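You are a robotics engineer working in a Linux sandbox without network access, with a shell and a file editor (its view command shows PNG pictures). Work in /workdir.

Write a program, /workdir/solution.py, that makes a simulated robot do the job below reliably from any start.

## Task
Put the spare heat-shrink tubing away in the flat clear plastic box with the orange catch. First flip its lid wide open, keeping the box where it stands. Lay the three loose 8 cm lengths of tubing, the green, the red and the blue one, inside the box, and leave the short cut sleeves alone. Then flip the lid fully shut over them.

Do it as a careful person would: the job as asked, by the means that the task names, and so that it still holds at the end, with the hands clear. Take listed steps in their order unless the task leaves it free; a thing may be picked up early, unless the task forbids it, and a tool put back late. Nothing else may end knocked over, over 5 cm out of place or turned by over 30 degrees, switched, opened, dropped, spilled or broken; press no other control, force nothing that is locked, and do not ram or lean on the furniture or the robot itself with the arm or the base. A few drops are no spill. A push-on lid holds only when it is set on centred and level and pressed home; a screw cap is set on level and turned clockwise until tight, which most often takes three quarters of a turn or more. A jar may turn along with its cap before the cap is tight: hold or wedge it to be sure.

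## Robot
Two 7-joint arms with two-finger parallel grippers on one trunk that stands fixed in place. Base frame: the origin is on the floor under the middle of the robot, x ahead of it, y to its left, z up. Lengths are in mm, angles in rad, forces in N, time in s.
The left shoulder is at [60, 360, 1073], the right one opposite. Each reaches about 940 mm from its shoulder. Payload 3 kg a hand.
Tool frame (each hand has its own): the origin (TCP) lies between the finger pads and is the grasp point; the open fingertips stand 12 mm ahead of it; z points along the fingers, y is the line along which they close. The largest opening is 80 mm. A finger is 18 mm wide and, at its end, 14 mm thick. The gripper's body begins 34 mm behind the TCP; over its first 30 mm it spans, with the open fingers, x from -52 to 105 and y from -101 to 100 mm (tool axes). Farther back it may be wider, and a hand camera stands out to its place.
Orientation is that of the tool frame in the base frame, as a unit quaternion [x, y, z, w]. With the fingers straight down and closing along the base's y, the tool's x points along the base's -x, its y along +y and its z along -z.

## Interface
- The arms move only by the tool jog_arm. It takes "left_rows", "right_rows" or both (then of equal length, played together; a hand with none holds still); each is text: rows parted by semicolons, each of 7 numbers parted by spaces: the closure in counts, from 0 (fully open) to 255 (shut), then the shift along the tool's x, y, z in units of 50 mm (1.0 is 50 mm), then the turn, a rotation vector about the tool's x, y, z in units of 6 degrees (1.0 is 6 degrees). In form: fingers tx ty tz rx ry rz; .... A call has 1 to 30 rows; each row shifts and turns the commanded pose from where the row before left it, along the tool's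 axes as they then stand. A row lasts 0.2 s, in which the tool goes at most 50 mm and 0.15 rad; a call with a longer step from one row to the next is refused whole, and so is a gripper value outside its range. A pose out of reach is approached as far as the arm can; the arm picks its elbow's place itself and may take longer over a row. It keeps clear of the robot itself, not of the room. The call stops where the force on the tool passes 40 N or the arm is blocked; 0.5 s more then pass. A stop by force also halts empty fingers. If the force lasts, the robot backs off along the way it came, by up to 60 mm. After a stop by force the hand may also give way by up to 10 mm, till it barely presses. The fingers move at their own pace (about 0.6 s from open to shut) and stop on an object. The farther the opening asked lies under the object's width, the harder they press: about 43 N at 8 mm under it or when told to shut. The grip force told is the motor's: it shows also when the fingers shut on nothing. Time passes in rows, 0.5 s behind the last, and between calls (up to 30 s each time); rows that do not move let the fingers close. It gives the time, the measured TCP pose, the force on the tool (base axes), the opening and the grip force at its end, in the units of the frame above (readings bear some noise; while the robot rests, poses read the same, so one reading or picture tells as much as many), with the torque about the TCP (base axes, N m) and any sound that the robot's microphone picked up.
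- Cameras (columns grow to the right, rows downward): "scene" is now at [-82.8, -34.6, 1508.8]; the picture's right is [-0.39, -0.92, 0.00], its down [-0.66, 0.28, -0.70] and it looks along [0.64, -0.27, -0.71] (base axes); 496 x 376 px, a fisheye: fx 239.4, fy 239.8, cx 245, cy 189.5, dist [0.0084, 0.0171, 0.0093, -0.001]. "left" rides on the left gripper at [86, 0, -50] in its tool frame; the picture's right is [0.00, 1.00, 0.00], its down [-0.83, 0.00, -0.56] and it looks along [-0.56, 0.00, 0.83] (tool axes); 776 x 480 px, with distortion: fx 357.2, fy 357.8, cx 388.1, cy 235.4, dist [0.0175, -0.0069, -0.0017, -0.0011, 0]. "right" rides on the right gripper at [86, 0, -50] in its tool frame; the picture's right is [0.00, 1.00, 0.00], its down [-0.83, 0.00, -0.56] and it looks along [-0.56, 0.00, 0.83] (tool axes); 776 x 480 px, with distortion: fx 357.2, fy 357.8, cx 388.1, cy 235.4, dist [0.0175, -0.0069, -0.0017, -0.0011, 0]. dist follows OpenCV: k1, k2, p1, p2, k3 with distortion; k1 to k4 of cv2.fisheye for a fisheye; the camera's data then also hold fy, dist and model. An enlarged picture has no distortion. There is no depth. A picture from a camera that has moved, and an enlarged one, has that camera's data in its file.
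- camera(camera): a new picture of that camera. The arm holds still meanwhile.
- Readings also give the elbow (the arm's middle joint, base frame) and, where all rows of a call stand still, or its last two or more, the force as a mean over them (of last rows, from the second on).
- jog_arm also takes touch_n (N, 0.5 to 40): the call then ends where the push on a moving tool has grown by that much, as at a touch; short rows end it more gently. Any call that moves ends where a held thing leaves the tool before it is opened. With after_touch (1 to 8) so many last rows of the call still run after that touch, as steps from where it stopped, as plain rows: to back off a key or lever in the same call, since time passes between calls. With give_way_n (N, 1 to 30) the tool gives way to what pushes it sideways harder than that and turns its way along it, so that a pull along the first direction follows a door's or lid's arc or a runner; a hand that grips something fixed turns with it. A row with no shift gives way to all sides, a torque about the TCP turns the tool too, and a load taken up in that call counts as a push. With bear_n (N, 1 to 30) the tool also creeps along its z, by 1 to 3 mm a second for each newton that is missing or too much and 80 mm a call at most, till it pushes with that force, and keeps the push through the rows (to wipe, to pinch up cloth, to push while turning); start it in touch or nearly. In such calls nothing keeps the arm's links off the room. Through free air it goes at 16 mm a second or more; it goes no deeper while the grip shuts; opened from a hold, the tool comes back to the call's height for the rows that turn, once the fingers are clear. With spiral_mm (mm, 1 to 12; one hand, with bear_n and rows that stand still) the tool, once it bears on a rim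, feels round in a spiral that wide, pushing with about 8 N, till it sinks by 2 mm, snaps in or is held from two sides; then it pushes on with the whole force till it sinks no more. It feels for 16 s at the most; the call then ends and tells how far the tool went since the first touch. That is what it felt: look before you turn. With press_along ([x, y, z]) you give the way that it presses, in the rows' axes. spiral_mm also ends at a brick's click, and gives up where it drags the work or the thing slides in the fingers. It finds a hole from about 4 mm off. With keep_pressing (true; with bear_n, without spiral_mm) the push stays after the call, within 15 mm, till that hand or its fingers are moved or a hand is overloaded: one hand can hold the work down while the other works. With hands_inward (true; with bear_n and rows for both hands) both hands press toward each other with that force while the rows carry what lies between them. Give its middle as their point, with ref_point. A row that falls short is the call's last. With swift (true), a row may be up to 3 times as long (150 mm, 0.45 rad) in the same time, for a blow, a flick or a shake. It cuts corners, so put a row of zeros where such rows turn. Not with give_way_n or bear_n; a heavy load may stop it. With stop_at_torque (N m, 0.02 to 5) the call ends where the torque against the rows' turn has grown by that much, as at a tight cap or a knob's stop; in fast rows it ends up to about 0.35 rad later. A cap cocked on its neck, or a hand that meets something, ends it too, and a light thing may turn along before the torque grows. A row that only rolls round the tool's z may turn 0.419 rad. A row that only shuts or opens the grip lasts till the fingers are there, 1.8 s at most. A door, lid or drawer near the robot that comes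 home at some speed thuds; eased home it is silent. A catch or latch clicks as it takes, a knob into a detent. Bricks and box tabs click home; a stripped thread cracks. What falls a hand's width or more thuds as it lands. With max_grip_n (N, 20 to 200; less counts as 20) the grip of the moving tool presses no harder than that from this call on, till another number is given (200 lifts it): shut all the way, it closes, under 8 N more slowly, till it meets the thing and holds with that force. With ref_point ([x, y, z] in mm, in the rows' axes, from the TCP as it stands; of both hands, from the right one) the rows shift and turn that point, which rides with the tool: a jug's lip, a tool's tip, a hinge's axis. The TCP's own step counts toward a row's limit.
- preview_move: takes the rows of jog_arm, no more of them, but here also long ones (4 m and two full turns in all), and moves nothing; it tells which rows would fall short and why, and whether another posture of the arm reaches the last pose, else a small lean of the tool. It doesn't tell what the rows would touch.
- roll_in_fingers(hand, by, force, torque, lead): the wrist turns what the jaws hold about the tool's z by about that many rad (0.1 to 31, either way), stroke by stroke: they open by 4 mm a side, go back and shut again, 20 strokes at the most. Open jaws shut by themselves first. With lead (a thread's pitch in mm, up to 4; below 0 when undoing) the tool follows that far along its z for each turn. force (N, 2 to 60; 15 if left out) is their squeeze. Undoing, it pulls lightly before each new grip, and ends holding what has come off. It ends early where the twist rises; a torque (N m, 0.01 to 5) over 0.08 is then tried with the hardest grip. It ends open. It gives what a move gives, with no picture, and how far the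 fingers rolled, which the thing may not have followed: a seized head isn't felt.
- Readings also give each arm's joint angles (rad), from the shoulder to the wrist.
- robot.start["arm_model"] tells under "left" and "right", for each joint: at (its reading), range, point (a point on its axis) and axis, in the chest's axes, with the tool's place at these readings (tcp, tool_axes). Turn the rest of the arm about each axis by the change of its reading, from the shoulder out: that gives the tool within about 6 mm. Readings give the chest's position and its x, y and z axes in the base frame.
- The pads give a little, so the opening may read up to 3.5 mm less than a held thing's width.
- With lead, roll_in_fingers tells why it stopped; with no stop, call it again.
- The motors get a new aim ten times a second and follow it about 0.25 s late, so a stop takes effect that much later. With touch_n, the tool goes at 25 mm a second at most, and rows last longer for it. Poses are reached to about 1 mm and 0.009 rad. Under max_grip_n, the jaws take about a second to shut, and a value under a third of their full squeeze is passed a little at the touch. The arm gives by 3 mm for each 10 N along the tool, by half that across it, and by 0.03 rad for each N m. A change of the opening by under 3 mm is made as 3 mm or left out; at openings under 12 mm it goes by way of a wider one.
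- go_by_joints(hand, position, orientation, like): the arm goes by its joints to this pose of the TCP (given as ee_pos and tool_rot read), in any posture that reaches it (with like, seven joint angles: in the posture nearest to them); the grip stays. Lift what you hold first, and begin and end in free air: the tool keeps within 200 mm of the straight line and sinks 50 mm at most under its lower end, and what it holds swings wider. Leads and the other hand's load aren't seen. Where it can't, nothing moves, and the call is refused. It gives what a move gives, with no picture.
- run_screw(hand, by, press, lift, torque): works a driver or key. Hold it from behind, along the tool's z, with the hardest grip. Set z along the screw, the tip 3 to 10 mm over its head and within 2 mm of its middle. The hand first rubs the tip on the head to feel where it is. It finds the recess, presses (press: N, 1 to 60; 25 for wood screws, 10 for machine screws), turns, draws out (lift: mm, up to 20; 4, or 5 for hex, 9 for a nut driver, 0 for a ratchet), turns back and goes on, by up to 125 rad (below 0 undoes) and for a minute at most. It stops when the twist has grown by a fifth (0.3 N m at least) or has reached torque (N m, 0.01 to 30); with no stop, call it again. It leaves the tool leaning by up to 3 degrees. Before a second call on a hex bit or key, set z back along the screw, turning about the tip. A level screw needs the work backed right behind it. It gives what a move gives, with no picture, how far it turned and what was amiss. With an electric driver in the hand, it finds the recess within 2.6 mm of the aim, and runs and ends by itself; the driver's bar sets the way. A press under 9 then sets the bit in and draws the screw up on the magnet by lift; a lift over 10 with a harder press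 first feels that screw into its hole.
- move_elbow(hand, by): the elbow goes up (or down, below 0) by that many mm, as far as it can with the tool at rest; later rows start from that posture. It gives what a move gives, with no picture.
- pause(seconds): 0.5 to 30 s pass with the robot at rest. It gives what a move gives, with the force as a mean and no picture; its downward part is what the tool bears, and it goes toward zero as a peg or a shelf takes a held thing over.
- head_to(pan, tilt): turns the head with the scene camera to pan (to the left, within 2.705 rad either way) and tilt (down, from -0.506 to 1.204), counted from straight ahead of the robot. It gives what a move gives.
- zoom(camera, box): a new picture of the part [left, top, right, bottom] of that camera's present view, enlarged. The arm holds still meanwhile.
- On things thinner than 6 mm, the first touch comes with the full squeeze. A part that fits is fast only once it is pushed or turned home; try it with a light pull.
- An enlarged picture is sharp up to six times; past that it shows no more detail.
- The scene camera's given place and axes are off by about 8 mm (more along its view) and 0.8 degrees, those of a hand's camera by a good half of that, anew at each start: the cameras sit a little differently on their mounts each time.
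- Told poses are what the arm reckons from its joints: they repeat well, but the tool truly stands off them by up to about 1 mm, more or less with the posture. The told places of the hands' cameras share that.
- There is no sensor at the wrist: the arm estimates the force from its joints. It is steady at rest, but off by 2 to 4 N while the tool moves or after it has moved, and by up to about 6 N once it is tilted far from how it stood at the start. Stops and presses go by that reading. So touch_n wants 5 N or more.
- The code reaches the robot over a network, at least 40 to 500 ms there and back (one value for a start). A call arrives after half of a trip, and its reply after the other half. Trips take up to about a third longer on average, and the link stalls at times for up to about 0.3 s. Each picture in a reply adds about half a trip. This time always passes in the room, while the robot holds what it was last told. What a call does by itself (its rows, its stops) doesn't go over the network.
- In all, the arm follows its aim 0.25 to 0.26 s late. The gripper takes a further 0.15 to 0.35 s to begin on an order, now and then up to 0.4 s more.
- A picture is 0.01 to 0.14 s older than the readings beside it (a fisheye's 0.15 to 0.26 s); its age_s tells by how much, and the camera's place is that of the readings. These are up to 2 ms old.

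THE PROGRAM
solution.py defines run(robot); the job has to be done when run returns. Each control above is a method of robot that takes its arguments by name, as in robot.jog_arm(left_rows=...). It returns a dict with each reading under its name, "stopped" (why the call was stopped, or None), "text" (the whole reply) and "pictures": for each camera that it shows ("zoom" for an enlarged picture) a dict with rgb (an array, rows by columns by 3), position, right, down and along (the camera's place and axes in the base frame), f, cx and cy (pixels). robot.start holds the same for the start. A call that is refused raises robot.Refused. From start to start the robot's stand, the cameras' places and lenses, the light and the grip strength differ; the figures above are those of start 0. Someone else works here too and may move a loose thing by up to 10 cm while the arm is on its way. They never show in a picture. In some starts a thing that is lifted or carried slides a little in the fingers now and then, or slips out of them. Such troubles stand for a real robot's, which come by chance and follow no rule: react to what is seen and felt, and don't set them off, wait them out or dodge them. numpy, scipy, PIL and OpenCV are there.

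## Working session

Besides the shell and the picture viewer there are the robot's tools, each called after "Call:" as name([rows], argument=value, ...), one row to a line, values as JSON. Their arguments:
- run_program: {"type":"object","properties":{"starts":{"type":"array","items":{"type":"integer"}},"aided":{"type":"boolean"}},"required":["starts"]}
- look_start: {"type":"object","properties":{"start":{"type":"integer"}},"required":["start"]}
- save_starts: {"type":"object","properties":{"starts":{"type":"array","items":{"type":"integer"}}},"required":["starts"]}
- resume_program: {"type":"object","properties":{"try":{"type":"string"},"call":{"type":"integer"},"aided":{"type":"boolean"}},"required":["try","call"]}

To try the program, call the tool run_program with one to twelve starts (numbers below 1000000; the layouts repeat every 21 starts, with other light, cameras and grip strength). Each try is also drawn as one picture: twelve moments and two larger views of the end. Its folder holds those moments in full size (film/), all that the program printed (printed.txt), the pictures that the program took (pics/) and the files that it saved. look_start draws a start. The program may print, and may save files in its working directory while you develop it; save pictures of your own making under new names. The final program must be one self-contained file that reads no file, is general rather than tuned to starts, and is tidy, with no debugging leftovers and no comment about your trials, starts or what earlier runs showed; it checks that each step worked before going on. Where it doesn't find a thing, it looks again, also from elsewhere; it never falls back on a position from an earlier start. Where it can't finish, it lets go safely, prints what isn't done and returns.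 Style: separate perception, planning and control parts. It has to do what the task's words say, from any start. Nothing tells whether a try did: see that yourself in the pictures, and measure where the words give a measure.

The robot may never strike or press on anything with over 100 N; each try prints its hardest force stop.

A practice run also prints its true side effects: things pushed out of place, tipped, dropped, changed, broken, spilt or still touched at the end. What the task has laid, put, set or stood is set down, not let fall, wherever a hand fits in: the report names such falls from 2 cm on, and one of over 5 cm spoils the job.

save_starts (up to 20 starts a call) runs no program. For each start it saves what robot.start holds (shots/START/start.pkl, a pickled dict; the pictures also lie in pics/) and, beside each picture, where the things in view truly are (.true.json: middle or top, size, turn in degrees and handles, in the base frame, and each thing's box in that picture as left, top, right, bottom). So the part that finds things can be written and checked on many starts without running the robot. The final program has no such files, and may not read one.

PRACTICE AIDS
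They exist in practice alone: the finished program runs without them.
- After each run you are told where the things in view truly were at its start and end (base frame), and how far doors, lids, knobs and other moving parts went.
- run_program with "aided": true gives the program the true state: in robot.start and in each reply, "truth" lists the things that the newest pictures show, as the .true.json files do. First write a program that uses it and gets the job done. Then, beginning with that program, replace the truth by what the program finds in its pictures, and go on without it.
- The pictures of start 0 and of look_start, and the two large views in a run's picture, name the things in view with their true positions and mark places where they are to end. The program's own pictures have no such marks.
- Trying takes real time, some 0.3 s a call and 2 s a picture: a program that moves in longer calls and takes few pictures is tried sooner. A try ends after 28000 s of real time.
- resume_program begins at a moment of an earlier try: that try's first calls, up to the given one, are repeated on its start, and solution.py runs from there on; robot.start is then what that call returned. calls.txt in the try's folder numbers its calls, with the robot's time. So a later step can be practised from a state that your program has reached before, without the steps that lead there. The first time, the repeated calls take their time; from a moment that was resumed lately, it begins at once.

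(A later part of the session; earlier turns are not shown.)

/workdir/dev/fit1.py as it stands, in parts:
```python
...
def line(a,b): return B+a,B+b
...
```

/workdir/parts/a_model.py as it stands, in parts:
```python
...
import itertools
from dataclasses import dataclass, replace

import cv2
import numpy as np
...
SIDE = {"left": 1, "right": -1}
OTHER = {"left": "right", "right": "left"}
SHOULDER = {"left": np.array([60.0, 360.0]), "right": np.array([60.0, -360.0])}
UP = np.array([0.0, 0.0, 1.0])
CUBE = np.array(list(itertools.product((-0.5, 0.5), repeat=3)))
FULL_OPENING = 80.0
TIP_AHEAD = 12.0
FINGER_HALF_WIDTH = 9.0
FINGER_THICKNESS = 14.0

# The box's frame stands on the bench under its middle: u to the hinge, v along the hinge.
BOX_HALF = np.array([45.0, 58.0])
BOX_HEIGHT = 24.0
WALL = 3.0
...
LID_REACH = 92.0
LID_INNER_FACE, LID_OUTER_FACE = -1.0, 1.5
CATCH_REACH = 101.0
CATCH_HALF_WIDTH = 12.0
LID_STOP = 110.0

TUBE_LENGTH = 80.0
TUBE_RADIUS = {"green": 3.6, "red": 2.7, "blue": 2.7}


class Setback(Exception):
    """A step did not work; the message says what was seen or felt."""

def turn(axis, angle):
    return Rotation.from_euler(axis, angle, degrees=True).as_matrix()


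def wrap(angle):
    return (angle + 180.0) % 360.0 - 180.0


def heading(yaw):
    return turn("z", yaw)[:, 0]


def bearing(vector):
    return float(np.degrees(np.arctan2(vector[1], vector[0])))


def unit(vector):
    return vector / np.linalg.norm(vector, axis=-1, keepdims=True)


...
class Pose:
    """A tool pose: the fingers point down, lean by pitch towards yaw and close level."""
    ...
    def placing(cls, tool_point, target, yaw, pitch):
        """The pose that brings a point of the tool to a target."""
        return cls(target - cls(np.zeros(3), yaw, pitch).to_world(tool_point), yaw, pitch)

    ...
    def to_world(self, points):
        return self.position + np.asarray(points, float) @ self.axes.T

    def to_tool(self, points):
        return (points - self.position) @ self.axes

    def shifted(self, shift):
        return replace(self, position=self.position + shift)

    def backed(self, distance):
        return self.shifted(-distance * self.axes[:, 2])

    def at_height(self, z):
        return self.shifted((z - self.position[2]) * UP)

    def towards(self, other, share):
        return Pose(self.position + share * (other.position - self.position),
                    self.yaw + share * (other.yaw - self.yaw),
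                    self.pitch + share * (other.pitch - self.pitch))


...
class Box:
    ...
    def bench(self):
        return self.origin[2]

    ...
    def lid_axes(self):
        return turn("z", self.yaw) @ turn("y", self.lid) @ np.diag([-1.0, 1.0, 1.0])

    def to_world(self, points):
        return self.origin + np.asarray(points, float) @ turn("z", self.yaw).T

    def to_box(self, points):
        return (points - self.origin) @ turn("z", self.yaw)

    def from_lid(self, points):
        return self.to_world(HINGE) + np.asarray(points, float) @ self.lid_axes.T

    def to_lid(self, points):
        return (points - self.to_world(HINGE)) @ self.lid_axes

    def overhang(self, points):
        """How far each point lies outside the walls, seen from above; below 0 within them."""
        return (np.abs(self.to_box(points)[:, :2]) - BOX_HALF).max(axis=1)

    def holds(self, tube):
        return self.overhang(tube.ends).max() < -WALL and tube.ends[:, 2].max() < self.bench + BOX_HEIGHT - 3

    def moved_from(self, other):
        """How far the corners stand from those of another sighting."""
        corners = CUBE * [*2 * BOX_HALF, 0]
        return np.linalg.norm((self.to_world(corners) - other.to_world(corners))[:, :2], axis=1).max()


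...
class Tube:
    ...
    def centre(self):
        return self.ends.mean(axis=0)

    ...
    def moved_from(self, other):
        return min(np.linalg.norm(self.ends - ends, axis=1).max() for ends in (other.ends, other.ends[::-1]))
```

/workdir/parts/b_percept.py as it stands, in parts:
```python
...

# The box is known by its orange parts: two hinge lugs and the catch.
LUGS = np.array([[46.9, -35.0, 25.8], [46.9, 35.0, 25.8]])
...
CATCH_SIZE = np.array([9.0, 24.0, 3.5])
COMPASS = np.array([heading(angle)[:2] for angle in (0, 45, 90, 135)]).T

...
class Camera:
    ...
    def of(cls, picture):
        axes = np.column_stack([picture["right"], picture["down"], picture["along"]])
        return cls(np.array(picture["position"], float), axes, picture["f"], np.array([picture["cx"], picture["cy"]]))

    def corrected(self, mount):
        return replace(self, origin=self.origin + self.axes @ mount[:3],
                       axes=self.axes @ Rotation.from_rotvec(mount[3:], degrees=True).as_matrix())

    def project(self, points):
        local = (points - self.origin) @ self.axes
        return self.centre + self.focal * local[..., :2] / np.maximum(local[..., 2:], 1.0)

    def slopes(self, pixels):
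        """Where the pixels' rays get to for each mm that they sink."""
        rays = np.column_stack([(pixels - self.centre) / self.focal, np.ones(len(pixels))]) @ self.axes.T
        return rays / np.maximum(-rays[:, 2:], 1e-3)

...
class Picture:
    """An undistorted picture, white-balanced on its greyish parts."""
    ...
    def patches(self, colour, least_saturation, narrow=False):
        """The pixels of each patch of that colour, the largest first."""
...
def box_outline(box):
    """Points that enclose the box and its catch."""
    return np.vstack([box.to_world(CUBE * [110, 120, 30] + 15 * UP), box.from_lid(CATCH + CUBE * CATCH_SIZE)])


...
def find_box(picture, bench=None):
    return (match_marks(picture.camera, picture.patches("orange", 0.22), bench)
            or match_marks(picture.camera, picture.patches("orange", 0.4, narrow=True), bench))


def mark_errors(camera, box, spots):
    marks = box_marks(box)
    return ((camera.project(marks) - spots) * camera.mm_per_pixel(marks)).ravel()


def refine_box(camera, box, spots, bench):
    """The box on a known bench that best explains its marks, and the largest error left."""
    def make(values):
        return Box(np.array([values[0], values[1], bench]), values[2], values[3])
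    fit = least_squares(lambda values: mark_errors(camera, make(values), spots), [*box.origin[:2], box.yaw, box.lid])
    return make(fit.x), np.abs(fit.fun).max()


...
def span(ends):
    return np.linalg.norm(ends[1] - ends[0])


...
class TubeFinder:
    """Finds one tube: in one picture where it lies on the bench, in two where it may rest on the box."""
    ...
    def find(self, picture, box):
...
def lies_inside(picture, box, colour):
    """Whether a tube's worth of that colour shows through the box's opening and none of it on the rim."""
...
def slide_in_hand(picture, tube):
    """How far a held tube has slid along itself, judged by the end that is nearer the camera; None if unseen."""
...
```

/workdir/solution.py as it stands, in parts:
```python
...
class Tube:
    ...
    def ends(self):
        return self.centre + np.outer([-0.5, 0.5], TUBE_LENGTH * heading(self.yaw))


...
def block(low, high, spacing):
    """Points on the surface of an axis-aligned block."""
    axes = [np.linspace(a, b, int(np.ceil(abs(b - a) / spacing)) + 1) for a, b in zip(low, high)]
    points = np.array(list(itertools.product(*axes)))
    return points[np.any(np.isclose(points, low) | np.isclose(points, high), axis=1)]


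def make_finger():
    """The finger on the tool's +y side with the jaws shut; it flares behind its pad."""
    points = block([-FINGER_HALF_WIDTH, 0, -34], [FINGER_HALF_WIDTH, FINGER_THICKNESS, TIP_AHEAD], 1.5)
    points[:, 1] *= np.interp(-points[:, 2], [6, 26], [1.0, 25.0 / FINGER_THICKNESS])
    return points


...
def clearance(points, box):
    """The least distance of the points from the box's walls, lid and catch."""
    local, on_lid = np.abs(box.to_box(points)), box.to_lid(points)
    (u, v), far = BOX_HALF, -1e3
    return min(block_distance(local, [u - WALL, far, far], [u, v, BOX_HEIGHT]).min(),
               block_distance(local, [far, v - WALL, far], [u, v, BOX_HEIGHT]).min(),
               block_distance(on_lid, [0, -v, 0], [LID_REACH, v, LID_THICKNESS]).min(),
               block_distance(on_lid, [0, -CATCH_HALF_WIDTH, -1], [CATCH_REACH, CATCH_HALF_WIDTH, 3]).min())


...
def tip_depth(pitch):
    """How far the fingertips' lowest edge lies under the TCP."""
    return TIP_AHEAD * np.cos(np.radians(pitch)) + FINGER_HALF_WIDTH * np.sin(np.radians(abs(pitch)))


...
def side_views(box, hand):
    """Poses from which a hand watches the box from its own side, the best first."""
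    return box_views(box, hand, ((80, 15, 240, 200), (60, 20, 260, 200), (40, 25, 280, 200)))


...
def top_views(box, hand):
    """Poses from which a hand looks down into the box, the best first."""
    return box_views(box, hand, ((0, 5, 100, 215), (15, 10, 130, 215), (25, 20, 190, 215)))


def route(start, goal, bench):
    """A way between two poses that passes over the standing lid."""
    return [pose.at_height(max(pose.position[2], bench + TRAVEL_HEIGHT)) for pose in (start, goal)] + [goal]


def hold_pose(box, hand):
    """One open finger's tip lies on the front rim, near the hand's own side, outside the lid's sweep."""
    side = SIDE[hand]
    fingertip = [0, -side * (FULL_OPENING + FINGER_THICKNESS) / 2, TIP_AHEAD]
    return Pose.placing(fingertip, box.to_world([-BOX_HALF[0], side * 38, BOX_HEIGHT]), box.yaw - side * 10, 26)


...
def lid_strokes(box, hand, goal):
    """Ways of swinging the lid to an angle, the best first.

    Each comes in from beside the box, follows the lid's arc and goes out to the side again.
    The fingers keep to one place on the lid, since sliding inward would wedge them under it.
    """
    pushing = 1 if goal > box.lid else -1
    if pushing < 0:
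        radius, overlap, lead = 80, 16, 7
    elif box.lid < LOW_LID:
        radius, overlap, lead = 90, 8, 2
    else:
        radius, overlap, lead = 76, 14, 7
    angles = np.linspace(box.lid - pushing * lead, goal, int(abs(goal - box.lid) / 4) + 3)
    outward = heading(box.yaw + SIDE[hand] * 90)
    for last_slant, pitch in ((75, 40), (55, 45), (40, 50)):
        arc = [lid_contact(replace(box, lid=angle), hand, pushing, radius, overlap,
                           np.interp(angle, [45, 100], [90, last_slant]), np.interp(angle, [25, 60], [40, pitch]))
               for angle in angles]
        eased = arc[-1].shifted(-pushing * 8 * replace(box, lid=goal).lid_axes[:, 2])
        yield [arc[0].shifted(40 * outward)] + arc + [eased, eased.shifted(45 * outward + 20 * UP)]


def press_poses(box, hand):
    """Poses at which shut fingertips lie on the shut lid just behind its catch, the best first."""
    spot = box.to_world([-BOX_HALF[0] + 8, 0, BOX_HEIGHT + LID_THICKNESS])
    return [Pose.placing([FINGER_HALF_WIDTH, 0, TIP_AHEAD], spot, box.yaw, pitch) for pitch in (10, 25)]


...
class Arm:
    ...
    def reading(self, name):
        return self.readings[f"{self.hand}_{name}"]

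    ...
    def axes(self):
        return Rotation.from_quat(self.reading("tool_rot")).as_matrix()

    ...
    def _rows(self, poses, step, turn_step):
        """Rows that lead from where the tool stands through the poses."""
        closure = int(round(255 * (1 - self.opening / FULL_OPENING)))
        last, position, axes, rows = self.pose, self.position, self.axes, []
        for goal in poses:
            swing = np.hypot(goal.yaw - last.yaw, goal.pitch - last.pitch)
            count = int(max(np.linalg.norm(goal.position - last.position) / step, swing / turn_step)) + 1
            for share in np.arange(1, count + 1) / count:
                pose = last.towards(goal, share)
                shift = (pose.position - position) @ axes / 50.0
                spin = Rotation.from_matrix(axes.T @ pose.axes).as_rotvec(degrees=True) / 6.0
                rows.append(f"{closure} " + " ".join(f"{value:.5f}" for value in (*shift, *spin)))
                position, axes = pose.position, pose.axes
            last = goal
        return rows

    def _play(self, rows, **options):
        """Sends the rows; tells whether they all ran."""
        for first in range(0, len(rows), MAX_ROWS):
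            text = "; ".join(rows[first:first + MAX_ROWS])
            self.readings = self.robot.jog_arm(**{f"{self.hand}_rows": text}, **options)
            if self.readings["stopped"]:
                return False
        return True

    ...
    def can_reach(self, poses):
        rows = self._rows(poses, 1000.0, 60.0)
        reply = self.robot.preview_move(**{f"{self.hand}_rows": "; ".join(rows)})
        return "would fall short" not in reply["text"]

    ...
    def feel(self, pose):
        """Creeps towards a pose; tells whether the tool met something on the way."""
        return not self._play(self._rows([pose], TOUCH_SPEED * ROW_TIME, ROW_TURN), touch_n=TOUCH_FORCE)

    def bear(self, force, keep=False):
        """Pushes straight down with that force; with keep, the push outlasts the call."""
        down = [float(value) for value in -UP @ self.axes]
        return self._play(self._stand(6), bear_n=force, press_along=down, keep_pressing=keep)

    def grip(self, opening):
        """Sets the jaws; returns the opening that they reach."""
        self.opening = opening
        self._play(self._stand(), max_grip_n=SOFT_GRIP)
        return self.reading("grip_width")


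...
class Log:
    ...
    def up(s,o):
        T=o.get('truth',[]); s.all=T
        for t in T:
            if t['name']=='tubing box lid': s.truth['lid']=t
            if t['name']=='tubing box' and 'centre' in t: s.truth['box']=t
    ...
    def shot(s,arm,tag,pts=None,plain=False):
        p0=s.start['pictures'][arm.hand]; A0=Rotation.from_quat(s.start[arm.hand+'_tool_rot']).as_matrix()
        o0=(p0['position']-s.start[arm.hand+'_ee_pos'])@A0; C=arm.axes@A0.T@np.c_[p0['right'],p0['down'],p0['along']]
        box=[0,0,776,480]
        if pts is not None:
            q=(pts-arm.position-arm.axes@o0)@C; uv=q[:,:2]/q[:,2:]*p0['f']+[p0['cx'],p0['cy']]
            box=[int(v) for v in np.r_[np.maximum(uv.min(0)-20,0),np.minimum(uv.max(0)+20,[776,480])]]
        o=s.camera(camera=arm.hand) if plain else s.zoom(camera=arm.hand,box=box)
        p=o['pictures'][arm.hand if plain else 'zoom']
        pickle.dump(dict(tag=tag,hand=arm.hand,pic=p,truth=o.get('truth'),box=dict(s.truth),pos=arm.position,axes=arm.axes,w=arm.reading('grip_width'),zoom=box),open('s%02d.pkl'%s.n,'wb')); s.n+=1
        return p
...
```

```bash
cd /workdir && cat > parts/c_plan.py <<'E'
# ======================================================================================
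# Planning
# ======================================================================================

TRAVEL_HEIGHT = 165.0
CARRY_HEIGHT = 36.0
MARGIN = 4.0
LOW_LID = 38.0
RELEASE_OPENING = 14.0
LANES = {"green": -18.0, "red": 18.0, "blue": 0.0}


def block(low, high, spacing):
    """Points on the surface of an axis-aligned block."""
    axes = [np.linspace(a, b, int(np.ceil(abs(b - a) / spacing)) + 1) for a, b in zip(low, high)]
    points = np.array(list(itertools.product(*axes)))
    return points[np.any(np.isclose(points, low) | np.isclose(points, high), axis=1)]


def make_finger():
    """The finger on the tool's +y side with the jaws shut; it flares behind its pad."""
    points = block([-FINGER_HALF_WIDTH, 0, -34], [FINGER_HALF_WIDTH, FINGER_THICKNESS, TIP_AHEAD], 1.5)
    points[:, 1] *= np.interp(-points[:, 2], [6, 26], [1.0, 25.0 / FINGER_THICKNESS])
    return points


FINGER = make_finger()
HAND_BODY = np.vstack([block([-20, -102, -60], [20, 102, -34], 5), block([-28, -104, -125], [28, 104, -60], 8),
                       block([-52, -16, -82], [-28, 16, -44], 5), block([-45, -45, -210], [45, 45, -110], 10),
                       block([-15, -15, -14], [15, 15, 14], 5) @ turn("y", -34).T + [91, 0, -61]])


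def finger_points(opening):
    one = FINGER + [0, opening / 2, 0]
    return np.vstack([one, one * [1, -1, 1]])


def block_distance(points, low, high):
    """The least signed distance of the points from an axis-aligned block."""
    excess = np.maximum(np.array(low) - points, points - np.array(high))
    return (np.linalg.norm(np.maximum(excess, 0), axis=1) + np.minimum(excess.max(axis=1), 0)).min()


def clearance(points, box):
    """The least distance of the points from the box's walls, lid and catch."""
    local, on_lid = box.to_box(points), box.to_lid(points)
    local[:, :2] = np.abs(local[:, :2])
    (u, v), far = BOX_HALF, -1e3
    return min(block_distance(local, [u - WALL, far, far], [u, v, BOX_HEIGHT]),
               block_distance(local, [far, v - WALL, far], [u, v, BOX_HEIGHT]),
               block_distance(on_lid, [0, -v, LID_INNER_FACE], [LID_REACH, v, LID_OUTER_FACE]),
               block_distance(on_lid, CATCH - CATCH_SIZE / 2, CATCH + CATCH_SIZE / 2))


def hand_is_clear(pose, opening, box):
    body = pose.to_world(HAND_BODY)
    return (body[:, 2].min() > box.bench + MARGIN and clearance(pose.to_world(finger_points(opening)), box) > MARGIN
            and clearance(body, box) > MARGIN)


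def tip_depth(pitch):
    """How far the fingertips' lowest edge lies under the TCP."""
    return TIP_AHEAD * np.cos(np.radians(pitch)) + FINGER_HALF_WIDTH * np.sin(np.radians(abs(pitch)))


def route(start, goal, bench):
    """A way between two poses that passes over the standing lid."""
    return [pose.at_height(max(pose.position[2], bench + TRAVEL_HEIGHT)) for pose in (start, goal)] + [goal]


def view_poses(box, hand, spot, views):
    """Poses that aim the camera at a spot on the hand's side: turned in by slant, that far back and that high."""
    side = SIDE[hand]
    target = box.to_world([spot[0], side * spot[1], 0])
    return [Pose.placing(CAMERA_ON_TOOL, target - back * heading(box.yaw - side * slant) + height * UP,
                         box.yaw - side * slant, pitch) for slant, pitch, back, height in views]


def top_views(box, hand):
    """Poses from which a hand looks down into the box, the best first."""
    return view_poses(box, hand, (0, 0), ((0, 5, 100, 215), (15, 10, 130, 215), (25, 20, 190, 215)))


def side_views(box, hand):
    """Poses from which a hand watches the box from its own side, the best first."""
    return view_poses(box, hand, (0, 0), ((80, 20, 225, 215), (60, 22, 250, 215), (40, 25, 280, 215)))


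def far_views(box, hand):
    """Poses from which a hand watches the box while it keeps out of the other's way, the best first."""
    return view_poses(box, hand, (0, 0), ((75, 26, 370, 230), (55, 26, 410, 230), (40, 26, 450, 230)))


def tube_search(box, hands):
    """Hands and their choices of pose that show the bench all round the box, and the box from several sides."""
    for spot, slant, pitch, back in (((20, 200), 0, 10, 190), ((0, 0), 0, 5, 100), ((0, 0), 70, 5, 130),
                                     ((110, 80), 45, 10, 170), ((0, 350), 0, 10, 190), ((-100, 0), 40, 0, 120)):
        for hand in hands:
            yield hand, view_poses(box, hand, spot, ((slant, pitch, back, 260), (slant / 2, pitch + 15, back + 70, 260)))


def box_search(hand, height):
    """Poses from which a hand looks over its half of the bench."""
    return [Pose(np.array([x, SIDE[hand] * y, height]), -SIDE[hand] * slant, pitch)
            for x, y, slant, pitch in ((560, 200, 20, 5), (620, 260, 55, 10), (680, 220, 10, 15), (520, 400, -15, 5))]


def hold_poses(box, hand):
    """One open finger's tip lies on the front rim, near the hand's own side, outside the lid's sweep."""
    side = SIDE[hand]
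    return [Pose.placing([0, -side * FULL_OPENING / 2, TIP_AHEAD], box.to_world([-BOX_HALF[0], side * 45, BOX_HEIGHT]),
                         box.yaw - side * 10, pitch) for pitch in (26, 32)]


def lid_contact(box, hand, pushing, radius, overlap, slant, pitch):
    """Shut fingers reach in over the lid's side edge and just touch its inner (pushing 1) or outer (-1) face."""
    side = SIDE[hand]
    pose = Pose.placing([-FINGER_HALF_WIDTH, 0, TIP_AHEAD], box.from_lid([radius, side * (BOX_HALF[1] - overlap), 0]),
                        box.yaw - side * slant, pitch)
    points = box.to_lid(pose.to_world(finger_points(0)))
    over = points[(points[:, 0] < LID_REACH) & (np.abs(points[:, 1]) < BOX_HALF[1]), 2]
    gap = LID_INNER_FACE - over.max() if pushing > 0 else LID_OUTER_FACE - over.min()
    return pose.shifted(gap * box.lid_axes[:, 2])


def lid_arc(box, hand, goal, last_slant, pitch):
    """The fingers keep to one place on the lid, since sliding inward would wedge them under it.

    A low lid is therefore first raised by its corner, where the gap is widest, and then taken anew.
    """
    pushing = 1 if goal > box.lid else -1
    if pushing < 0:
        legs = [(box.lid + 7, goal, 80, 16)]
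    elif box.lid < LOW_LID:
        legs = [(box.lid - 2, LOW_LID + 10, 90, 8), (LOW_LID + 1, goal, 76, 14)]
    else:
        legs = [(box.lid - 7, goal, 76, 14)]
    arc = []
    for first, last, radius, overlap in legs:
        for angle in np.linspace(first, last, int(abs(last - first) / 4) + 2):
            arc.append(lid_contact(replace(box, lid=angle), hand, pushing, radius, overlap,
                                   np.interp(angle, [45, 100], [90, last_slant]), np.interp(angle, [25, 60], [40, pitch])))
        arc.append(arc[-1].shifted(-pushing * 8 * replace(box, lid=last).lid_axes[:, 2]))
    return arc


def lid_strokes(box, hand, goal):
    """Ways of swinging the lid to an angle, the best first; each comes in from the side and leaves there."""
    outward = heading(box.yaw + SIDE[hand] * 90)
    for last_slant, pitch in ((75, 40), (55, 45), (40, 50)):
        arc = lid_arc(box, hand, goal, last_slant, pitch)
        yield [arc[0].shifted(40 * outward)] + arc + [arc[-1].shifted(45 * outward + 20 * UP)]


def press_poses(box):
    """Poses at which shut fingertips lie on the shut lid just behind its catch, the best first."""
    spot = replace(box, lid=0.0).from_lid([LID_REACH - 8, 0, LID_OUTER_FACE])
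    return [Pose.placing([FINGER_HALF_WIDTH, 0, TIP_AHEAD], spot, box.yaw, pitch) for pitch in (10, 25)]


def lifted(pose, held, z):
    """The pose at the height where the lowest of fingertips and held tube is at z."""
    lowest = min(pose.position[2] - tip_depth(pose.pitch), pose.to_world(held.ends)[:, 2].min() - held.radius)
    return pose.shifted((z - lowest) * UP)


def held_points(held):
    return np.linspace(*held.ends, 17)


def lay_poses(box, held, pitch, height):
    """Poses that hold the tube slantwise in its lane of the box at that height, the best first."""
    for slant, shift in itertools.product((36, 30, 24), (0, -3, 3, -6, 6, -10, 10, -20)):
        pose = Pose.placing(held.centre, box.to_world([0, LANES[held.colour] + shift, 0]), box.yaw + slant, pitch)
        pose = lifted(pose, held, box.bench + height)
        if (box.overhang(pose.to_world(held.ends)).max() < -WALL - MARGIN
                and all(hand_is_clear(pose.shifted(rise * UP), RELEASE_OPENING, box) for rise in (0, 15, 30))):
            yield pose


def carry_routes(start, goal, box, held):
    """Ways to a pose over the box with a last halt in front of it: low and round it if that is free, else over it."""
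    (u, v, _), lane = box.to_box(start.position), box.to_box(goal.position)[1]
    for rise, front, out in itertools.product((0, TRAVEL_HEIGHT - CARRY_HEIGHT), (-110, -140), (0, 60, 130)):
        wide = v + np.sign(v) * out
        corners = [(start, u, v), (start, u, wide), (start.towards(goal, 0.5), min(u, front), wide), (goal, front, lane)]
        way = [replace(pose, position=box.to_world([at_u, at_v, 0])).at_height(goal.position[2] + rise)
               for pose, at_u, at_v in corners]
        way += [way[-1].at_height(goal.position[2]), goal]
        steps = (a.towards(b, share) for a, b in zip(way, way[1:]) for share in np.linspace(0, 1, 10))
        if all(hand_is_clear(pose, 2 * held.radius, box) and clearance(pose.to_world(held_points(held)), box) > MARGIN
               for pose in steps):
            yield way[:-1]


@dataclass(frozen=True)
class Grasp:
    """A pinch, and where the tube lies once the jaws have turned it into line."""
    hand: str
    pose: Pose
    opening: float
    tube: Tube

    def held(self, pose):
        """The tube in the tool's frame when the jaws shut at that pose."""
        return replace(self.tube, ends=pose.to_tool(self.tube.ends))


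def grasps(tube, box):
    """Ways of pinching a tube that also allow it to be laid, the best first.

    The fingers take it short of its middle, so that it reaches ahead of the hand into the box.
    """
    options = []
    for hand, flip, askew, pitch, ahead, opening in itertools.product(
            SIDE, (1, -1), (0, -15, 15, -30, 30), (12, 20, 28), (12, 2, 17, -8), (26, 16)):
        reach, along = tube.centre[:2] - SHOULDER[hand], flip * unit(tube.ends[1] - tube.ends[0])
        off_reach = wrap(bearing(along) + askew - bearing(reach))
        if abs(off_reach) < 125 and (opening > 20 or not askew):
            cost = (np.linalg.norm(reach) / 20 + max(0, abs(off_reach) - 80) / 5 + abs(askew) + (pitch - 12) / 4
                    + abs(ahead - 12) / 4 + (26 - opening) / 2)
            options.append((cost, hand, tube.centre - ahead * along, bearing(reach) + off_reach, askew, pitch, opening))
    for _, hand, spot, yaw, askew, pitch, opening in sorted(options, key=lambda option: option[0]):
        pose = Pose.placing([0, 0, TIP_AHEAD], spot, yaw, pitch).at_height(spot[2] - tube.radius + tip_depth(pitch))
        grasp = Grasp(hand, pose, opening + abs(askew) / 3, replace(tube, ends=spot + (tube.ends - spot) @ turn("z", askew).T))
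        if (all(hand_is_clear(pose.shifted(rise * UP), grasp.opening, box) for rise in (0, 25, 50, 75, 100, 125))
                and any(lay_poses(box, grasp.held(pose), pitch, BOX_HEIGHT / 2))):
            yield grasp


E
python - <<'E'
s=open('/workdir/parts/a_model.py').read()
s=s.replace('FINGER_THICKNESS = 14.0\n','FINGER_THICKNESS = 14.0\nCAMERA_ON_TOOL = np.array([86.0, 0.0, -50.0])\n')
s=s.replace('CATCH_REACH = 101.0\nCATCH_HALF_WIDTH = 12.0\nLID_STOP = 110.0\n','''LID_STOP = 110.0

# The box is known by its orange parts: two hinge lugs, and the catch in the lid's frame.
LUGS = np.array([[46.9, -35.0, 25.8], [46.9, 35.0, 25.8]])
LUG_SIZE = np.array([4.0, 18.0, 4.0])
CATCH = np.array([95.9, 0.0, 0.3])
CATCH_SIZE = np.array([9.0, 24.0, 3.5])
''')
open('/workdir/parts/a_model.py','w').write(s)
s=open('/workdir/parts/b_percept.py').read()
a=s.index('# The box is known by'); b=s.index('COMPASS =')
s=s[:a]+s[b:]
open('/workdir/parts/b_percept.py','w').write(s)
E
cat > parts/d_control.py <<'E'
# ======================================================================================
# Control
# ======================================================================================

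ROW_TIME = 0.2
ROW_TURN = 7.0
MAX_ROWS = 30
TRAVEL_SPEED = 180.0
CARRY_SPEED = 120.0
NEAR_SPEED = 60.0
TOUCH_SPEED = 6.0
TOUCH_FORCE = 6.0
SOFT_GRIP = 20.0


class Link:
    """The robot and its latest readings."""

    def __init__(self, robot):
        self.robot, self.readings = robot, robot.start

    def jog(self, hand, rows, **options):
        """Plays the rows; returns why they were stopped, or None."""
        for first in range(0, len(rows), MAX_ROWS):
            self.readings = self.robot.jog_arm(**{f"{hand}_rows": "; ".join(rows[first:first + MAX_ROWS])}, **options)
            if self.readings["stopped"]:
                break
        return self.readings["stopped"]

    @property
    def clicked(self):
        return "click" in str(self.readings.get("heard"))


class Arm:
    """Moves one hand through poses; the jaws go to `opening` with the next move."""

    def __init__(self, link, hand):
        self.link, self.hand = link, hand
        self.opening = FULL_OPENING

    def reading(self, name):
        return self.link.readings[f"{self.hand}_{name}"]

    @property
    def position(self):
        return np.array(self.reading("ee_pos"), float)

    @property
    def axes(self):
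        return Rotation.from_quat(self.reading("tool_rot")).as_matrix()

    @property
    def pose(self):
        inward = SIDE[self.hand] * 40
        yaw = wrap(bearing(self.axes[:, 1]) - 90 + inward) - inward
        fingers = self.axes[:, 2]
        return Pose(self.position, yaw, float(np.degrees(np.arctan2(fingers @ heading(yaw), -fingers[2]))))

    @property
    def holds_something(self):
        return self.opening == 0 and 2.0 < self.reading("grip_width") < 12.0

    def _row(self, shift=(0, 0, 0), spin=(0, 0, 0)):
        closure = round(255 * (1 - self.opening / FULL_OPENING))
        return f"{closure} " + " ".join(f"{value:.5f}" for value in (*np.divide(shift, 50), *np.divide(spin, 6)))

    def _rows(self, poses, step, turn_step=ROW_TURN):
        """Rows that lead from where the tool stands through the poses."""
        last, position, axes, rows = self.pose, self.position, self.axes, []
        for goal in poses:
            swing = np.hypot(goal.yaw - last.yaw, goal.pitch - last.pitch)
            count = int(max(np.linalg.norm(goal.position - last.position) / step, swing / turn_step)) + 1
            for share in np.arange(1, count + 1) / count:
                pose = last.towards(goal, share)
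                rows.append(self._row((pose.position - position) @ axes,
                                      Rotation.from_matrix(axes.T @ pose.axes).as_rotvec(degrees=True)))
                position, axes = pose.position, pose.axes
            last = goal
        return rows

    def can_reach(self, poses):
        reply = self.link.robot.preview_move(**{f"{self.hand}_rows": "; ".join(self._rows(poses, 1000.0, 60.0))})
        return "would fall short" not in reply["text"]

    def move(self, poses, speed=TRAVEL_SPEED):
        stopped = self.link.jog(self.hand, self._rows(poses, speed * ROW_TIME))
        if stopped or np.linalg.norm(self.position - poses[-1].position) > 6:
            raise Setback(f"the {self.hand} hand did not arrive ({stopped or 'it fell short'})")

    def feel(self, pose):
        """Creeps towards a pose; tells whether the tool met something on the way."""
        return bool(self.link.jog(self.hand, self._rows([pose], TOUCH_SPEED * ROW_TIME), touch_n=TOUCH_FORCE))

    def bear(self, force, keep=False):
        """Pushes straight down with that force; with keep, the push outlasts the call."""
        down = [float(value) for value in -UP @ self.axes]
        self.link.jog(self.hand, [self._row()] * 6, bear_n=force, press_along=down, keep_pressing=keep)

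    def shove(self, depth):
        """Creeps down by that much, or to the robot's own force limit."""
        self.link.jog(self.hand, self._rows([self.pose.shifted(-depth * UP)], TOUCH_SPEED * ROW_TIME / 2))

    def grip(self, opening):
        self.opening = opening
        self.link.jog(self.hand, [self._row()], max_grip_n=SOFT_GRIP)


class Eye:
    """A hand's camera; it takes only enlarged pictures, which are free of distortion."""

    def __init__(self, arm):
        self.arm, self.mount = arm, np.zeros(6)
        first = arm.link.robot.start["pictures"][arm.hand]
        camera = Camera.of(first)
        self.on_tool = replace(camera, origin=(camera.origin - arm.position) @ arm.axes, axes=arm.axes.T @ camera.axes)
        self.size = np.array(first["rgb"].shape[1::-1])

    def look(self, points=None):
        """A picture of the part of the view that holds the points, or of all of it."""
        low, high = np.zeros(2), self.size
        if points is not None:
            pixels = self.on_tool.corrected(self.mount).project((points - self.arm.position) @ self.arm.axes)
            low = np.clip(pixels.min(axis=0) - 20, 0, self.size - 80)
            high = np.clip(pixels.max(axis=0) + 20, low + 80, self.size)
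        reply = self.arm.link.robot.zoom(camera=self.arm.hand, box=[int(value) for value in (*low, *high)])
        return Picture(reply["pictures"]["zoom"], self.mount)

    def spot_box(self, expected=None, bench=None):
        """Looks for the box where it is expected, then all over the view, then closer at orange patches.

        Returns the picture, a rough box and the pixels of its marks, or None.
        """
        if expected is not None:
            picture = self.look(box_outline(expected))
            if found := find_box(picture, bench):
                return picture, *found
        whole = self.look()
        found = find_box(whole, bench)
        for points in [box_outline(found[0])] if found else around_orange(whole):
            picture = self.look(points)
            if found := find_box(picture, bench):
                return picture, *found
        return None


E
cat > parts/e_job.py <<'E'
# ======================================================================================
# The job
# ======================================================================================

TRIES = 5
WIDE_OPEN = 100.0
NEARLY_SHUT = 25.0
AJAR = 5.0
SHUT = 1.4
HOLD_FORCE = 6.0
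PRESS_FORCES = (10.0, 15.0, 20.0, 25.0, 30.0)
HOVER = 60.0
# Fingertip heights at release over what the box holds, by the number of tubes already laid.
LAY_HEIGHTS = (11.0, 12.0, 17.0)


class Job:
    def __init__(self, robot):
        self.link = Link(robot)
        self.arms = {hand: Arm(self.link, hand) for hand in SIDE}
        self.eyes = {hand: Eye(arm) for hand, arm in self.arms.items()}
        self.box = None
        self.sightings = []
        self.seen = {}
        self.inside = set()

    def persist(self, task, step):
        """Tries a step until it works, leading with either hand in turn; tells whether it did."""
        for hand in itertools.islice(itertools.cycle(("right", "left")), TRIES):
            try:
                step(hand)
                return True
            except (Setback, self.link.robot.Refused) as setback:
                print(f"Could not {task}: {setback}")
                self.let_go()
        return False

    # ---- getting about ----

    def go(self, hand, choices, then=lambda pose: []):
        """Takes a hand to the first of the poses that it can reach, along with what follows there."""
        arm = self.arms[hand]
        for pose in choices:
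            near = np.linalg.norm(arm.position - pose.position) < 25 and abs(arm.pose.yaw - pose.yaw) < 10
            way = [pose] if near else route(arm.pose, pose, self.box.bench)
            if arm.can_reach(way + then(pose)):
                arm.move(way)
                return pose
        raise Setback(f"the {hand} hand cannot reach its place")

    def watch_from(self, hand, views):
        self.arms[hand].opening = FULL_OPENING
        self.go(hand, views)

    def park(self, hand):
        self.watch_from(hand, far_views(self.box, hand))

    def let_go(self):
        """Sets down whatever is held and draws both hands back and up."""
        for arm in self.arms.values() if self.box else ():
            try:
                if arm.holds_something:
                    arm.feel(arm.pose.at_height(self.box.bench + tip_depth(arm.pose.pitch)))
                    arm.grip(RELEASE_OPENING)
                if arm.position[2] < self.box.bench + TRAVEL_HEIGHT - 10:
                    back = arm.pose.backed(45 if arm.pose.pitch > 22 else 0).shifted(3 * UP)
                    arm.move([back, back.at_height(max(back.position[2], self.box.bench + TRAVEL_HEIGHT))], NEAR_SPEED)
            except (Setback, self.link.robot.Refused) as setback:
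                print(f"Could not draw back: {setback}")

    # ---- finding the box ----

    def discover(self):
        """A rough box, seen from where the hands stand or from other places over the bench."""
        searches = [[None] + box_search(hand, arm.position[2]) for hand, arm in self.arms.items()]
        for poses in zip(*searches):
            for (hand, arm), pose in zip(self.arms.items(), poses):
                if pose and arm.can_reach([pose]):
                    arm.move([pose])
                if found := self.eyes[hand].spot_box():
                    return found[1]
        raise Setback("no box with an orange catch is in sight")

    def survey(self, lead):
        """Measures the box, and with it how the cameras sit, from three sides with each hand."""
        self.box, self.sightings = self.discover(), []
        other = OTHER[lead]
        for hand, views in ((lead, far_views), (other, top_views), (other, side_views), (other, far_views),
                            (lead, top_views), (lead, side_views)):
            self.watch_from(hand, views(self.box, hand))
            if found := self.eyes[hand].spot_box(self.box):
                self.sightings.append((hand, found[0].told_camera, found[2]))
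        if len(self.sightings) < 5 or self.calibrate(self.box, bench_is_known=False) > 1.5:
            raise Setback("the views of the box do not agree")

    def calibrate(self, guess, bench_is_known):
        self.box, mounts, error = calibrate(self.sightings, guess, bench_is_known)
        for hand, mount in mounts.items():
            self.eyes[hand].mount = mount
        return error

    def measure_box(self, hand):
        """Measures the box from where the hand stands; tells whether it was seen well."""
        if found := self.eyes[hand].spot_box(self.box, self.box.bench):
            picture, rough, spots = found
            box, error = refine_box(picture.camera, rough, spots, self.box.bench)
            if error < 2.0:
                self.box = box
                return True
        return False

    def watch_box(self, hand):
        """Measures the box from the hand's side, from elsewhere if need be."""
        for views in (side_views(self.box, hand), side_views(self.box, hand)[1:], far_views(self.box, hand)):
            self.watch_from(hand, views)
            if self.measure_box(hand):
                return
        self.box = replace(self.discover(), origin=self.box.origin)
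        raise Setback("the box is not to be seen where it stood")

    # ---- the lid ----

    def hold_box(self, hand):
        """Presses the box to the bench by its rim, while the other hand watches; the touch gives its true height."""
        arm, watcher = self.arms[hand], OTHER[hand]
        arm.opening = FULL_OPENING
        before = self.box
        pose = self.go(hand, [pose.backed(30) for pose in hold_poses(self.box, hand)], lambda pose: [pose.backed(-30)]).backed(-30)
        if self.measure_box(watcher) and self.box.moved_from(before) > 3:
            raise Setback("the box has moved")
        arm.move([pose.backed(14), pose.shifted(6 * UP)], NEAR_SPEED)
        if not arm.feel(pose.shifted(-8 * UP)):
            raise Setback("the finger did not meet the box's rim")
        box = replace(self.box, origin=self.box.origin + (arm.position[2] - pose.position[2]) * UP)
        arm.bear(HOLD_FORCE, keep=True)
        self.calibrate(box, bench_is_known=True)
        self.box = box
        if not self.measure_box(watcher):
            raise Setback("the held box is not to be seen")
        return pose

    def stroke_lid(self, hand, goal):
        arm = self.arms[hand]
        for stroke in lid_strokes(self.box, hand, goal):
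            if arm.can_reach(route(arm.pose, stroke[0], self.box.bench) + stroke[1::4] + stroke[-2:]):
                arm.opening = 0
                arm.move(route(arm.pose, stroke[0], self.box.bench))
                arm.move(stroke[1:], NEAR_SPEED)
                self.box = replace(self.box, lid=goal)
                return
        raise Setback(f"the {hand} hand cannot follow the lid")

    def swing_lid(self, hand, goal):
        """One hand swings the lid while the other keeps the box where it stands."""
        holder = self.arms[OTHER[hand]]
        hold = self.hold_box(holder.hand)
        self.stroke_lid(hand, goal)
        holder.move([holder.pose.shifted(4 * UP), hold.backed(14), hold.backed(35)], NEAR_SPEED)
        self.park(holder.hand)
        self.watch_box(hand)

    def open_lid(self, hand):
        self.park(OTHER[hand])
        self.watch_box(hand)
        if self.box.lid < WIDE_OPEN:
            self.swing_lid(hand, LID_STOP)
        if self.box.lid < WIDE_OPEN:
            raise Setback(f"it stands at {self.box.lid:.0f} degrees")

    def press_lid(self, hand):
        """Presses beside the catch, harder by steps, until it clicks."""
        arm = self.arms[hand]
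        arm.opening = 0
        before = self.box
        pose = self.go(hand, [pose.shifted(16 * UP) for pose in press_poses(self.box)]).shifted(-16 * UP)
        if self.measure_box(OTHER[hand]) and self.box.moved_from(before) > 4:
            raise Setback("the box has moved")
        if not arm.feel(pose.shifted(-6 * UP)) or arm.position[2] > pose.position[2] + 8:
            raise Setback("the fingers did not meet the lid on its catch")
        for force in PRESS_FORCES:
            if not self.link.clicked:
                arm.bear(force)
        if not self.link.clicked:
            arm.shove(6)
        arm.move([arm.pose.shifted(25 * UP)], NEAR_SPEED)

    def shut_lid(self, hand):
        self.park(OTHER[hand])
        self.watch_box(hand)
        if self.box.lid > LOW_LID:
            self.swing_lid(hand, NEARLY_SHUT)
        if self.box.lid > LOW_LID:
            raise Setback(f"it stands at {self.box.lid:.0f} degrees")
        if self.box.lid > AJAR + 2:
            self.stroke_lid(hand, AJAR)
        if self.box.lid > SHUT:
            self.press_lid(hand)
            self.watch_box(hand)
        if self.box.lid > SHUT:
            raise Setback(f"it is ajar by {self.box.lid:.1f} degrees")

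    # ---- the tubes ----

    def search(self, finder, lead):
        """Looks round for a tube and notes where the others lie."""
        for hand, views in tube_search(self.box, (lead, OTHER[lead])):
            self.park(OTHER[hand])
            try:
                self.watch_from(hand, views)
            except Setback:
                continue
            picture = self.eyes[hand].look()
            for colour in set(TUBE_RADIUS) - self.inside - {finder.colour}:
                if tube := TubeFinder(colour).find(picture, self.box):
                    self.seen[colour] = tube
            if tube := finder.find(picture, self.box):
                return tube
        raise Setback("it is nowhere to be seen")

    def hover(self, tube):
        """Brings a hand over the tube, ready to pinch it."""
        for grasp in itertools.islice(grasps(tube, self.box), 30):
            arm, above = self.arms[grasp.hand], grasp.pose.shifted(HOVER * UP)
            if np.linalg.norm(self.arms[OTHER[arm.hand]].position - self.box.origin) < 300:
                self.park(OTHER[arm.hand])
            way = route(arm.pose, above, self.box.bench)
            if arm.can_reach(way + [grasp.pose]):
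                arm.opening = grasp.opening
                arm.move(way)
                return grasp
        raise Setback("no hand can get at it")

    def pick(self, finder, tube):
        """Pinches the tube after a last look from close by; returns the hand and the tube in its frame."""
        for _ in range(3):
            grasp = self.hover(tube)
            expected, tube = tube, finder.find(self.eyes[grasp.hand].look(), self.box)
            if tube is None:
                raise Setback("it no longer lies where it was seen")
            if tube.moved_from(expected) < 5:
                break
        else:
            raise Setback("its place does not settle")
        arm, shift = self.arms[grasp.hand], (tube.centre - expected.centre) * [1, 1, 0]
        pose = grasp.pose.shifted(shift)
        arm.move([pose.shifted(30 * UP), pose.shifted(7 * UP)], NEAR_SPEED)
        if arm.feel(pose.shifted(-4 * UP)):
            arm.move([arm.pose.shifted(0.4 * UP)])
        arm.grip(0)
        if not arm.holds_something:
            arm.grip(grasp.opening)
            raise Setback("the fingers did not get hold of it")
        return arm, grasp.held(arm.pose.shifted(-shift))

    def plan_lay(self, arm, held):
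        """A pose in the box, the pose over it and the way to the halt in front."""
        height = LAY_HEIGHTS[len(self.inside)]
        for lay in itertools.islice(lay_poses(self.box, held, arm.pose.pitch, height), 8):
            over = lifted(lay, held, self.box.bench + CARRY_HEIGHT)
            for way in itertools.islice(carry_routes(arm.pose, over, self.box, held), 2):
                if arm.can_reach(way + [over, lay]):
                    return lay, over, way
        raise Setback("there is no free way into the box")

    def lay(self, arm, held):
        """Carries the tube low to the box, checks both once more and sets it down inside."""
        arm.move(self.plan_lay(arm, held)[2], CARRY_SPEED)
        self.measure_box(OTHER[arm.hand])
        slide = slide_in_hand(self.eyes[arm.hand].look(), replace(held, ends=arm.pose.to_world(held.ends)))
        if slide is None or not arm.holds_something:
            raise Setback("it is not in the fingers as it was taken")
        if np.linalg.norm(slide) > 6:
            held = replace(held, ends=held.ends + slide @ arm.axes)
        lay, over, way = self.plan_lay(arm, held)
        arm.move(way + [over, over.towards(lay, 0.4)], NEAR_SPEED)
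        arm.feel(lay)
        arm.grip(RELEASE_OPENING)
        arm.move([over], NEAR_SPEED)

    def look_inside(self, hand):
        self.park(OTHER[hand])
        self.watch_from(hand, top_views(self.box, hand))
        picture = self.eyes[hand].look(box_outline(replace(self.box, lid=0.0)))
        self.inside = {colour for colour in TUBE_RADIUS if lies_inside(picture, self.box, colour)}

    def put_away(self, colour, lead):
        finder = TubeFinder(colour)
        tube = self.seen.pop(colour, None) or self.search(finder, lead)
        if self.box.holds(tube):
            self.inside.add(colour)
            return
        arm, held = self.pick(finder, tube)
        self.lay(arm, held)
        self.look_inside(arm.hand)
        if colour not in self.inside:
            raise Setback("it has not come to lie within the walls")

    # ---- all of it ----

    def do(self):
        """Returns what is left undone."""
        if not self.persist("find the box", self.survey):
            return "the box was not found, so nothing was put away"
        if not self.persist("open the lid", self.open_lid):
            return "the lid is not wide open, and nothing was put away"
        for colour in 2 * list(TUBE_RADIUS):
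            if colour not in self.inside:
                self.persist(f"put the {colour} tube away", partial(self.put_away, colour))
        if missing := [colour for colour in TUBE_RADIUS if colour not in self.inside]:
            return f"the {' and the '.join(missing)} tube is not in the box, so the lid was left open"
        if not self.persist("shut the lid", self.shut_lid):
            return "the tubes are in the box, but its lid is not fully shut"
        return None


def run(robot):
    job = Job(robot)
    try:
        undone = job.do()
    finally:
        job.let_go()
    print(f"Not done: {undone}." if undone else "Done: the three tubes lie in the box and its lid is shut.")
E
python - <<'E'
s=open('/workdir/parts/a_model.py').read()
s=s.replace('from dataclasses import dataclass, replace\n','from dataclasses import dataclass, replace\nfrom functools import partial\n')
open('/workdir/parts/a_model.py','w').write(s)
s=open('/workdir/parts/b_percept.py').read()
s=s.replace('''def mark_errors(''','''def around_orange(picture):
    """For each of the largest orange patches, points that enclose a box's worth of room round it."""
    camera = picture.camera
    return [camera.origin + 400 * unit(camera.slopes(patch)).mean(axis=0) + 200 * CUBE
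            for patch in picture.patches("orange", 0.3)[:4]]


def mark_errors(''')
open('/workdir/parts/b_percept.py','w').write(s)
E
cat > build.sh <<'E'
cat parts/a_model.py parts/b_percept.py parts/c_plan.py parts/d_control.py parts/e_job.py "$@" > solution.py && python -c "import solution"
E
sh build.sh; wc solution.py; cat runs/013_start8/calls.txt | tail -5; python -m pyflakes solution.py 2>&1 | head
```

```text
 1116  5580 49290 solution.py
136 237.6 s jog_arm
137 239.0 s jog_arm
138 239.3 s preview_move
139 243.4 s jog_arm
140 243.8 s zoom
python3.13: No module named pyflakes
```

```bash
cd /workdir && wc -l parts/*; cat > dev/trace.py <<'E'


import pickle,sys,time
np.set_printoptions(precision=1,suppress=True)
_log=open('log.txt','w') if __name__!='solution' or True else None
def _w(*a): print(*a,file=_log,flush=True)
def _wrap(cls,name,show):
    f=getattr(cls,name)
    def g(self,*a,**k):
        t=time.process_time()
        try: r=f(self,*a,**k)
        except Exception as e: _w(name,'EXC',repr(e)); raise
        _w(name,show(self,a,r),'cpu%.1f'%(time.process_time()-t)); return r
    setattr(cls,name,g)
_b=lambda s:(s.box.origin,round(s.box.yaw,1),round(s.box.lid,1))
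_wrap(Job,'discover',lambda s,a,r:(r.origin,r.yaw,r.lid))
_wrap(Job,'calibrate',lambda s,a,r:(round(r,2),_b(s),[e.mount for e in s.eyes.values()]))
_wrap(Job,'measure_box',lambda s,a,r:(a,r,_b(s)))
_wrap(Job,'search',lambda s,a,r:(r.colour,r.centre,span(r.ends)))
_wrap(Job,'hover',lambda s,a,r:(r.hand,r.pose.position,round(r.pose.yaw),r.pose.pitch,r.opening))
_wrap(Job,'pick',lambda s,a,r:(r[0].reading('grip_width'),r[1].centre))
_wrap(Job,'plan_lay',lambda s,a,r:(s.box.to_box(r[0].to_world(a[1].centre)),round(r[0].yaw),a[0].reading('grip_width')))
_wrap(Job,'look_inside',lambda s,a,r:s.inside)
_wrap(Arm,'feel',lambda s,a,r:(r,s.position-a[0].position,s.link.readings.get('heard')))
_wrap(Arm,'bear',lambda s,a,r:(a,s.position[2],s.link.readings.get('heard')))
_wrap(Arm,'shove',lambda s,a,r:(a,s.position[2],s.link.readings.get('heard')))
_sl=slide_in_hand
def slide_in_hand(p,t):
    r=_sl(p,t); _w('slide',r); return r
E
sh build.sh dev/trace.py; rm -f log.txt
```

```text
  170 parts/a_model.py
  248 parts/b_percept.py
  230 parts/c_plan.py
  146 parts/d_control.py
  322 parts/e_job.py
 1116 total
```

Call:
run_program(starts=[6])

```text
start 6: the program ran to its end; ended at 263 s after 156 calls; force stops 0; side effects: none; picture: runs/014_start6/film.png
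truly, at the start (base frame, mm): tubing box lid middle [751.0, -50.0, 841.0], turned to 18.6 degrees (shut 0.0, open 110.0); wide heat-shrink tubing middle [770.0, -270.0, 803.0], turned -90.0 degrees; tubing box top [750.0, -50.0, 802.0], turned -90.0 degrees; medium heat-shrink tubing middle [770.0, 170.0, 803.0], turned -90.0 degrees; medium heat-shrink tubing middle [850.0, -210.0, 803.0], turned 0.0 degrees
truly, at the end (base frame, mm): tubing box lid middle [756.0, -52.0, 825.0], turned to -0.0 degrees (shut 0.0, open 110.0); wide heat-shrink tubing middle [756.0, -72.0, 808.0], turned -42.0 degrees; tubing box top [757.0, -52.0, 802.0], turned -90.0 degrees; medium heat-shrink tubing middle [756.0, -37.0, 811.0], turned -58.0 degrees; medium heat-shrink tubing middle [756.0, -52.0, 811.0], turned -58.0 degrees; tubing box middle [757.0, -52.0, 812.0], turned -90.0 degrees; wide heat-shrink tubing middle [723.0, -50.0, 806.0], turned 1.0 degrees; narrow heat-shrink tubing middle [774.0, -55.0, 804.0], turned 2.0 degrees; narrow heat-shrink tubing middle [786.0, -50.0, 804.0], turned 1.0 degrees; tweezers leaf middle [923.0, -316.0, 807.0], turned to 5.0 degrees (shut 5.0, open 0.0); curved tweezers middle [923.0, -316.0, 803.0], turned -90.0 degrees; video chip middle [1009.0, -228.0, 811.0], turned -90.0 degrees; flux brush middle [959.0, -5.0, 807.0], turned -28.0 degrees; thin heat-shrink sleeve middle [938.0, -402.0, 803.0], turned -70.0 degrees; phase trimmer wheel middle [1036.0, -300.0, 810.0], turned to -0.0 degrees (shut -130.0, open 130.0); bus buffer chip middle [1029.0, -331.0, 811.0], turned -90.0 degrees
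truly, parts that move: tubing box lid turns from 0 (shut) to 110 (open) degrees: 18.6 at the start, -0 to 106 on the way, -0 at the end; tweezers leaf turns from 5 (shut) to 0 (open) degrees: 5 at the start, 5 to 5 on the way, 5 at the end; upright blue capacitor turns from 0 (shut) to 68 (open) degrees: -0 at the start, -0 to -0 on the way, -0 at the end; phase trimmer wheel turns from -130 (shut) to 130 (open) degrees: -0 at the start, -0 to -0 on the way, -0 at the end
Done: the three tubes lie in the box and its lid is shut.
```

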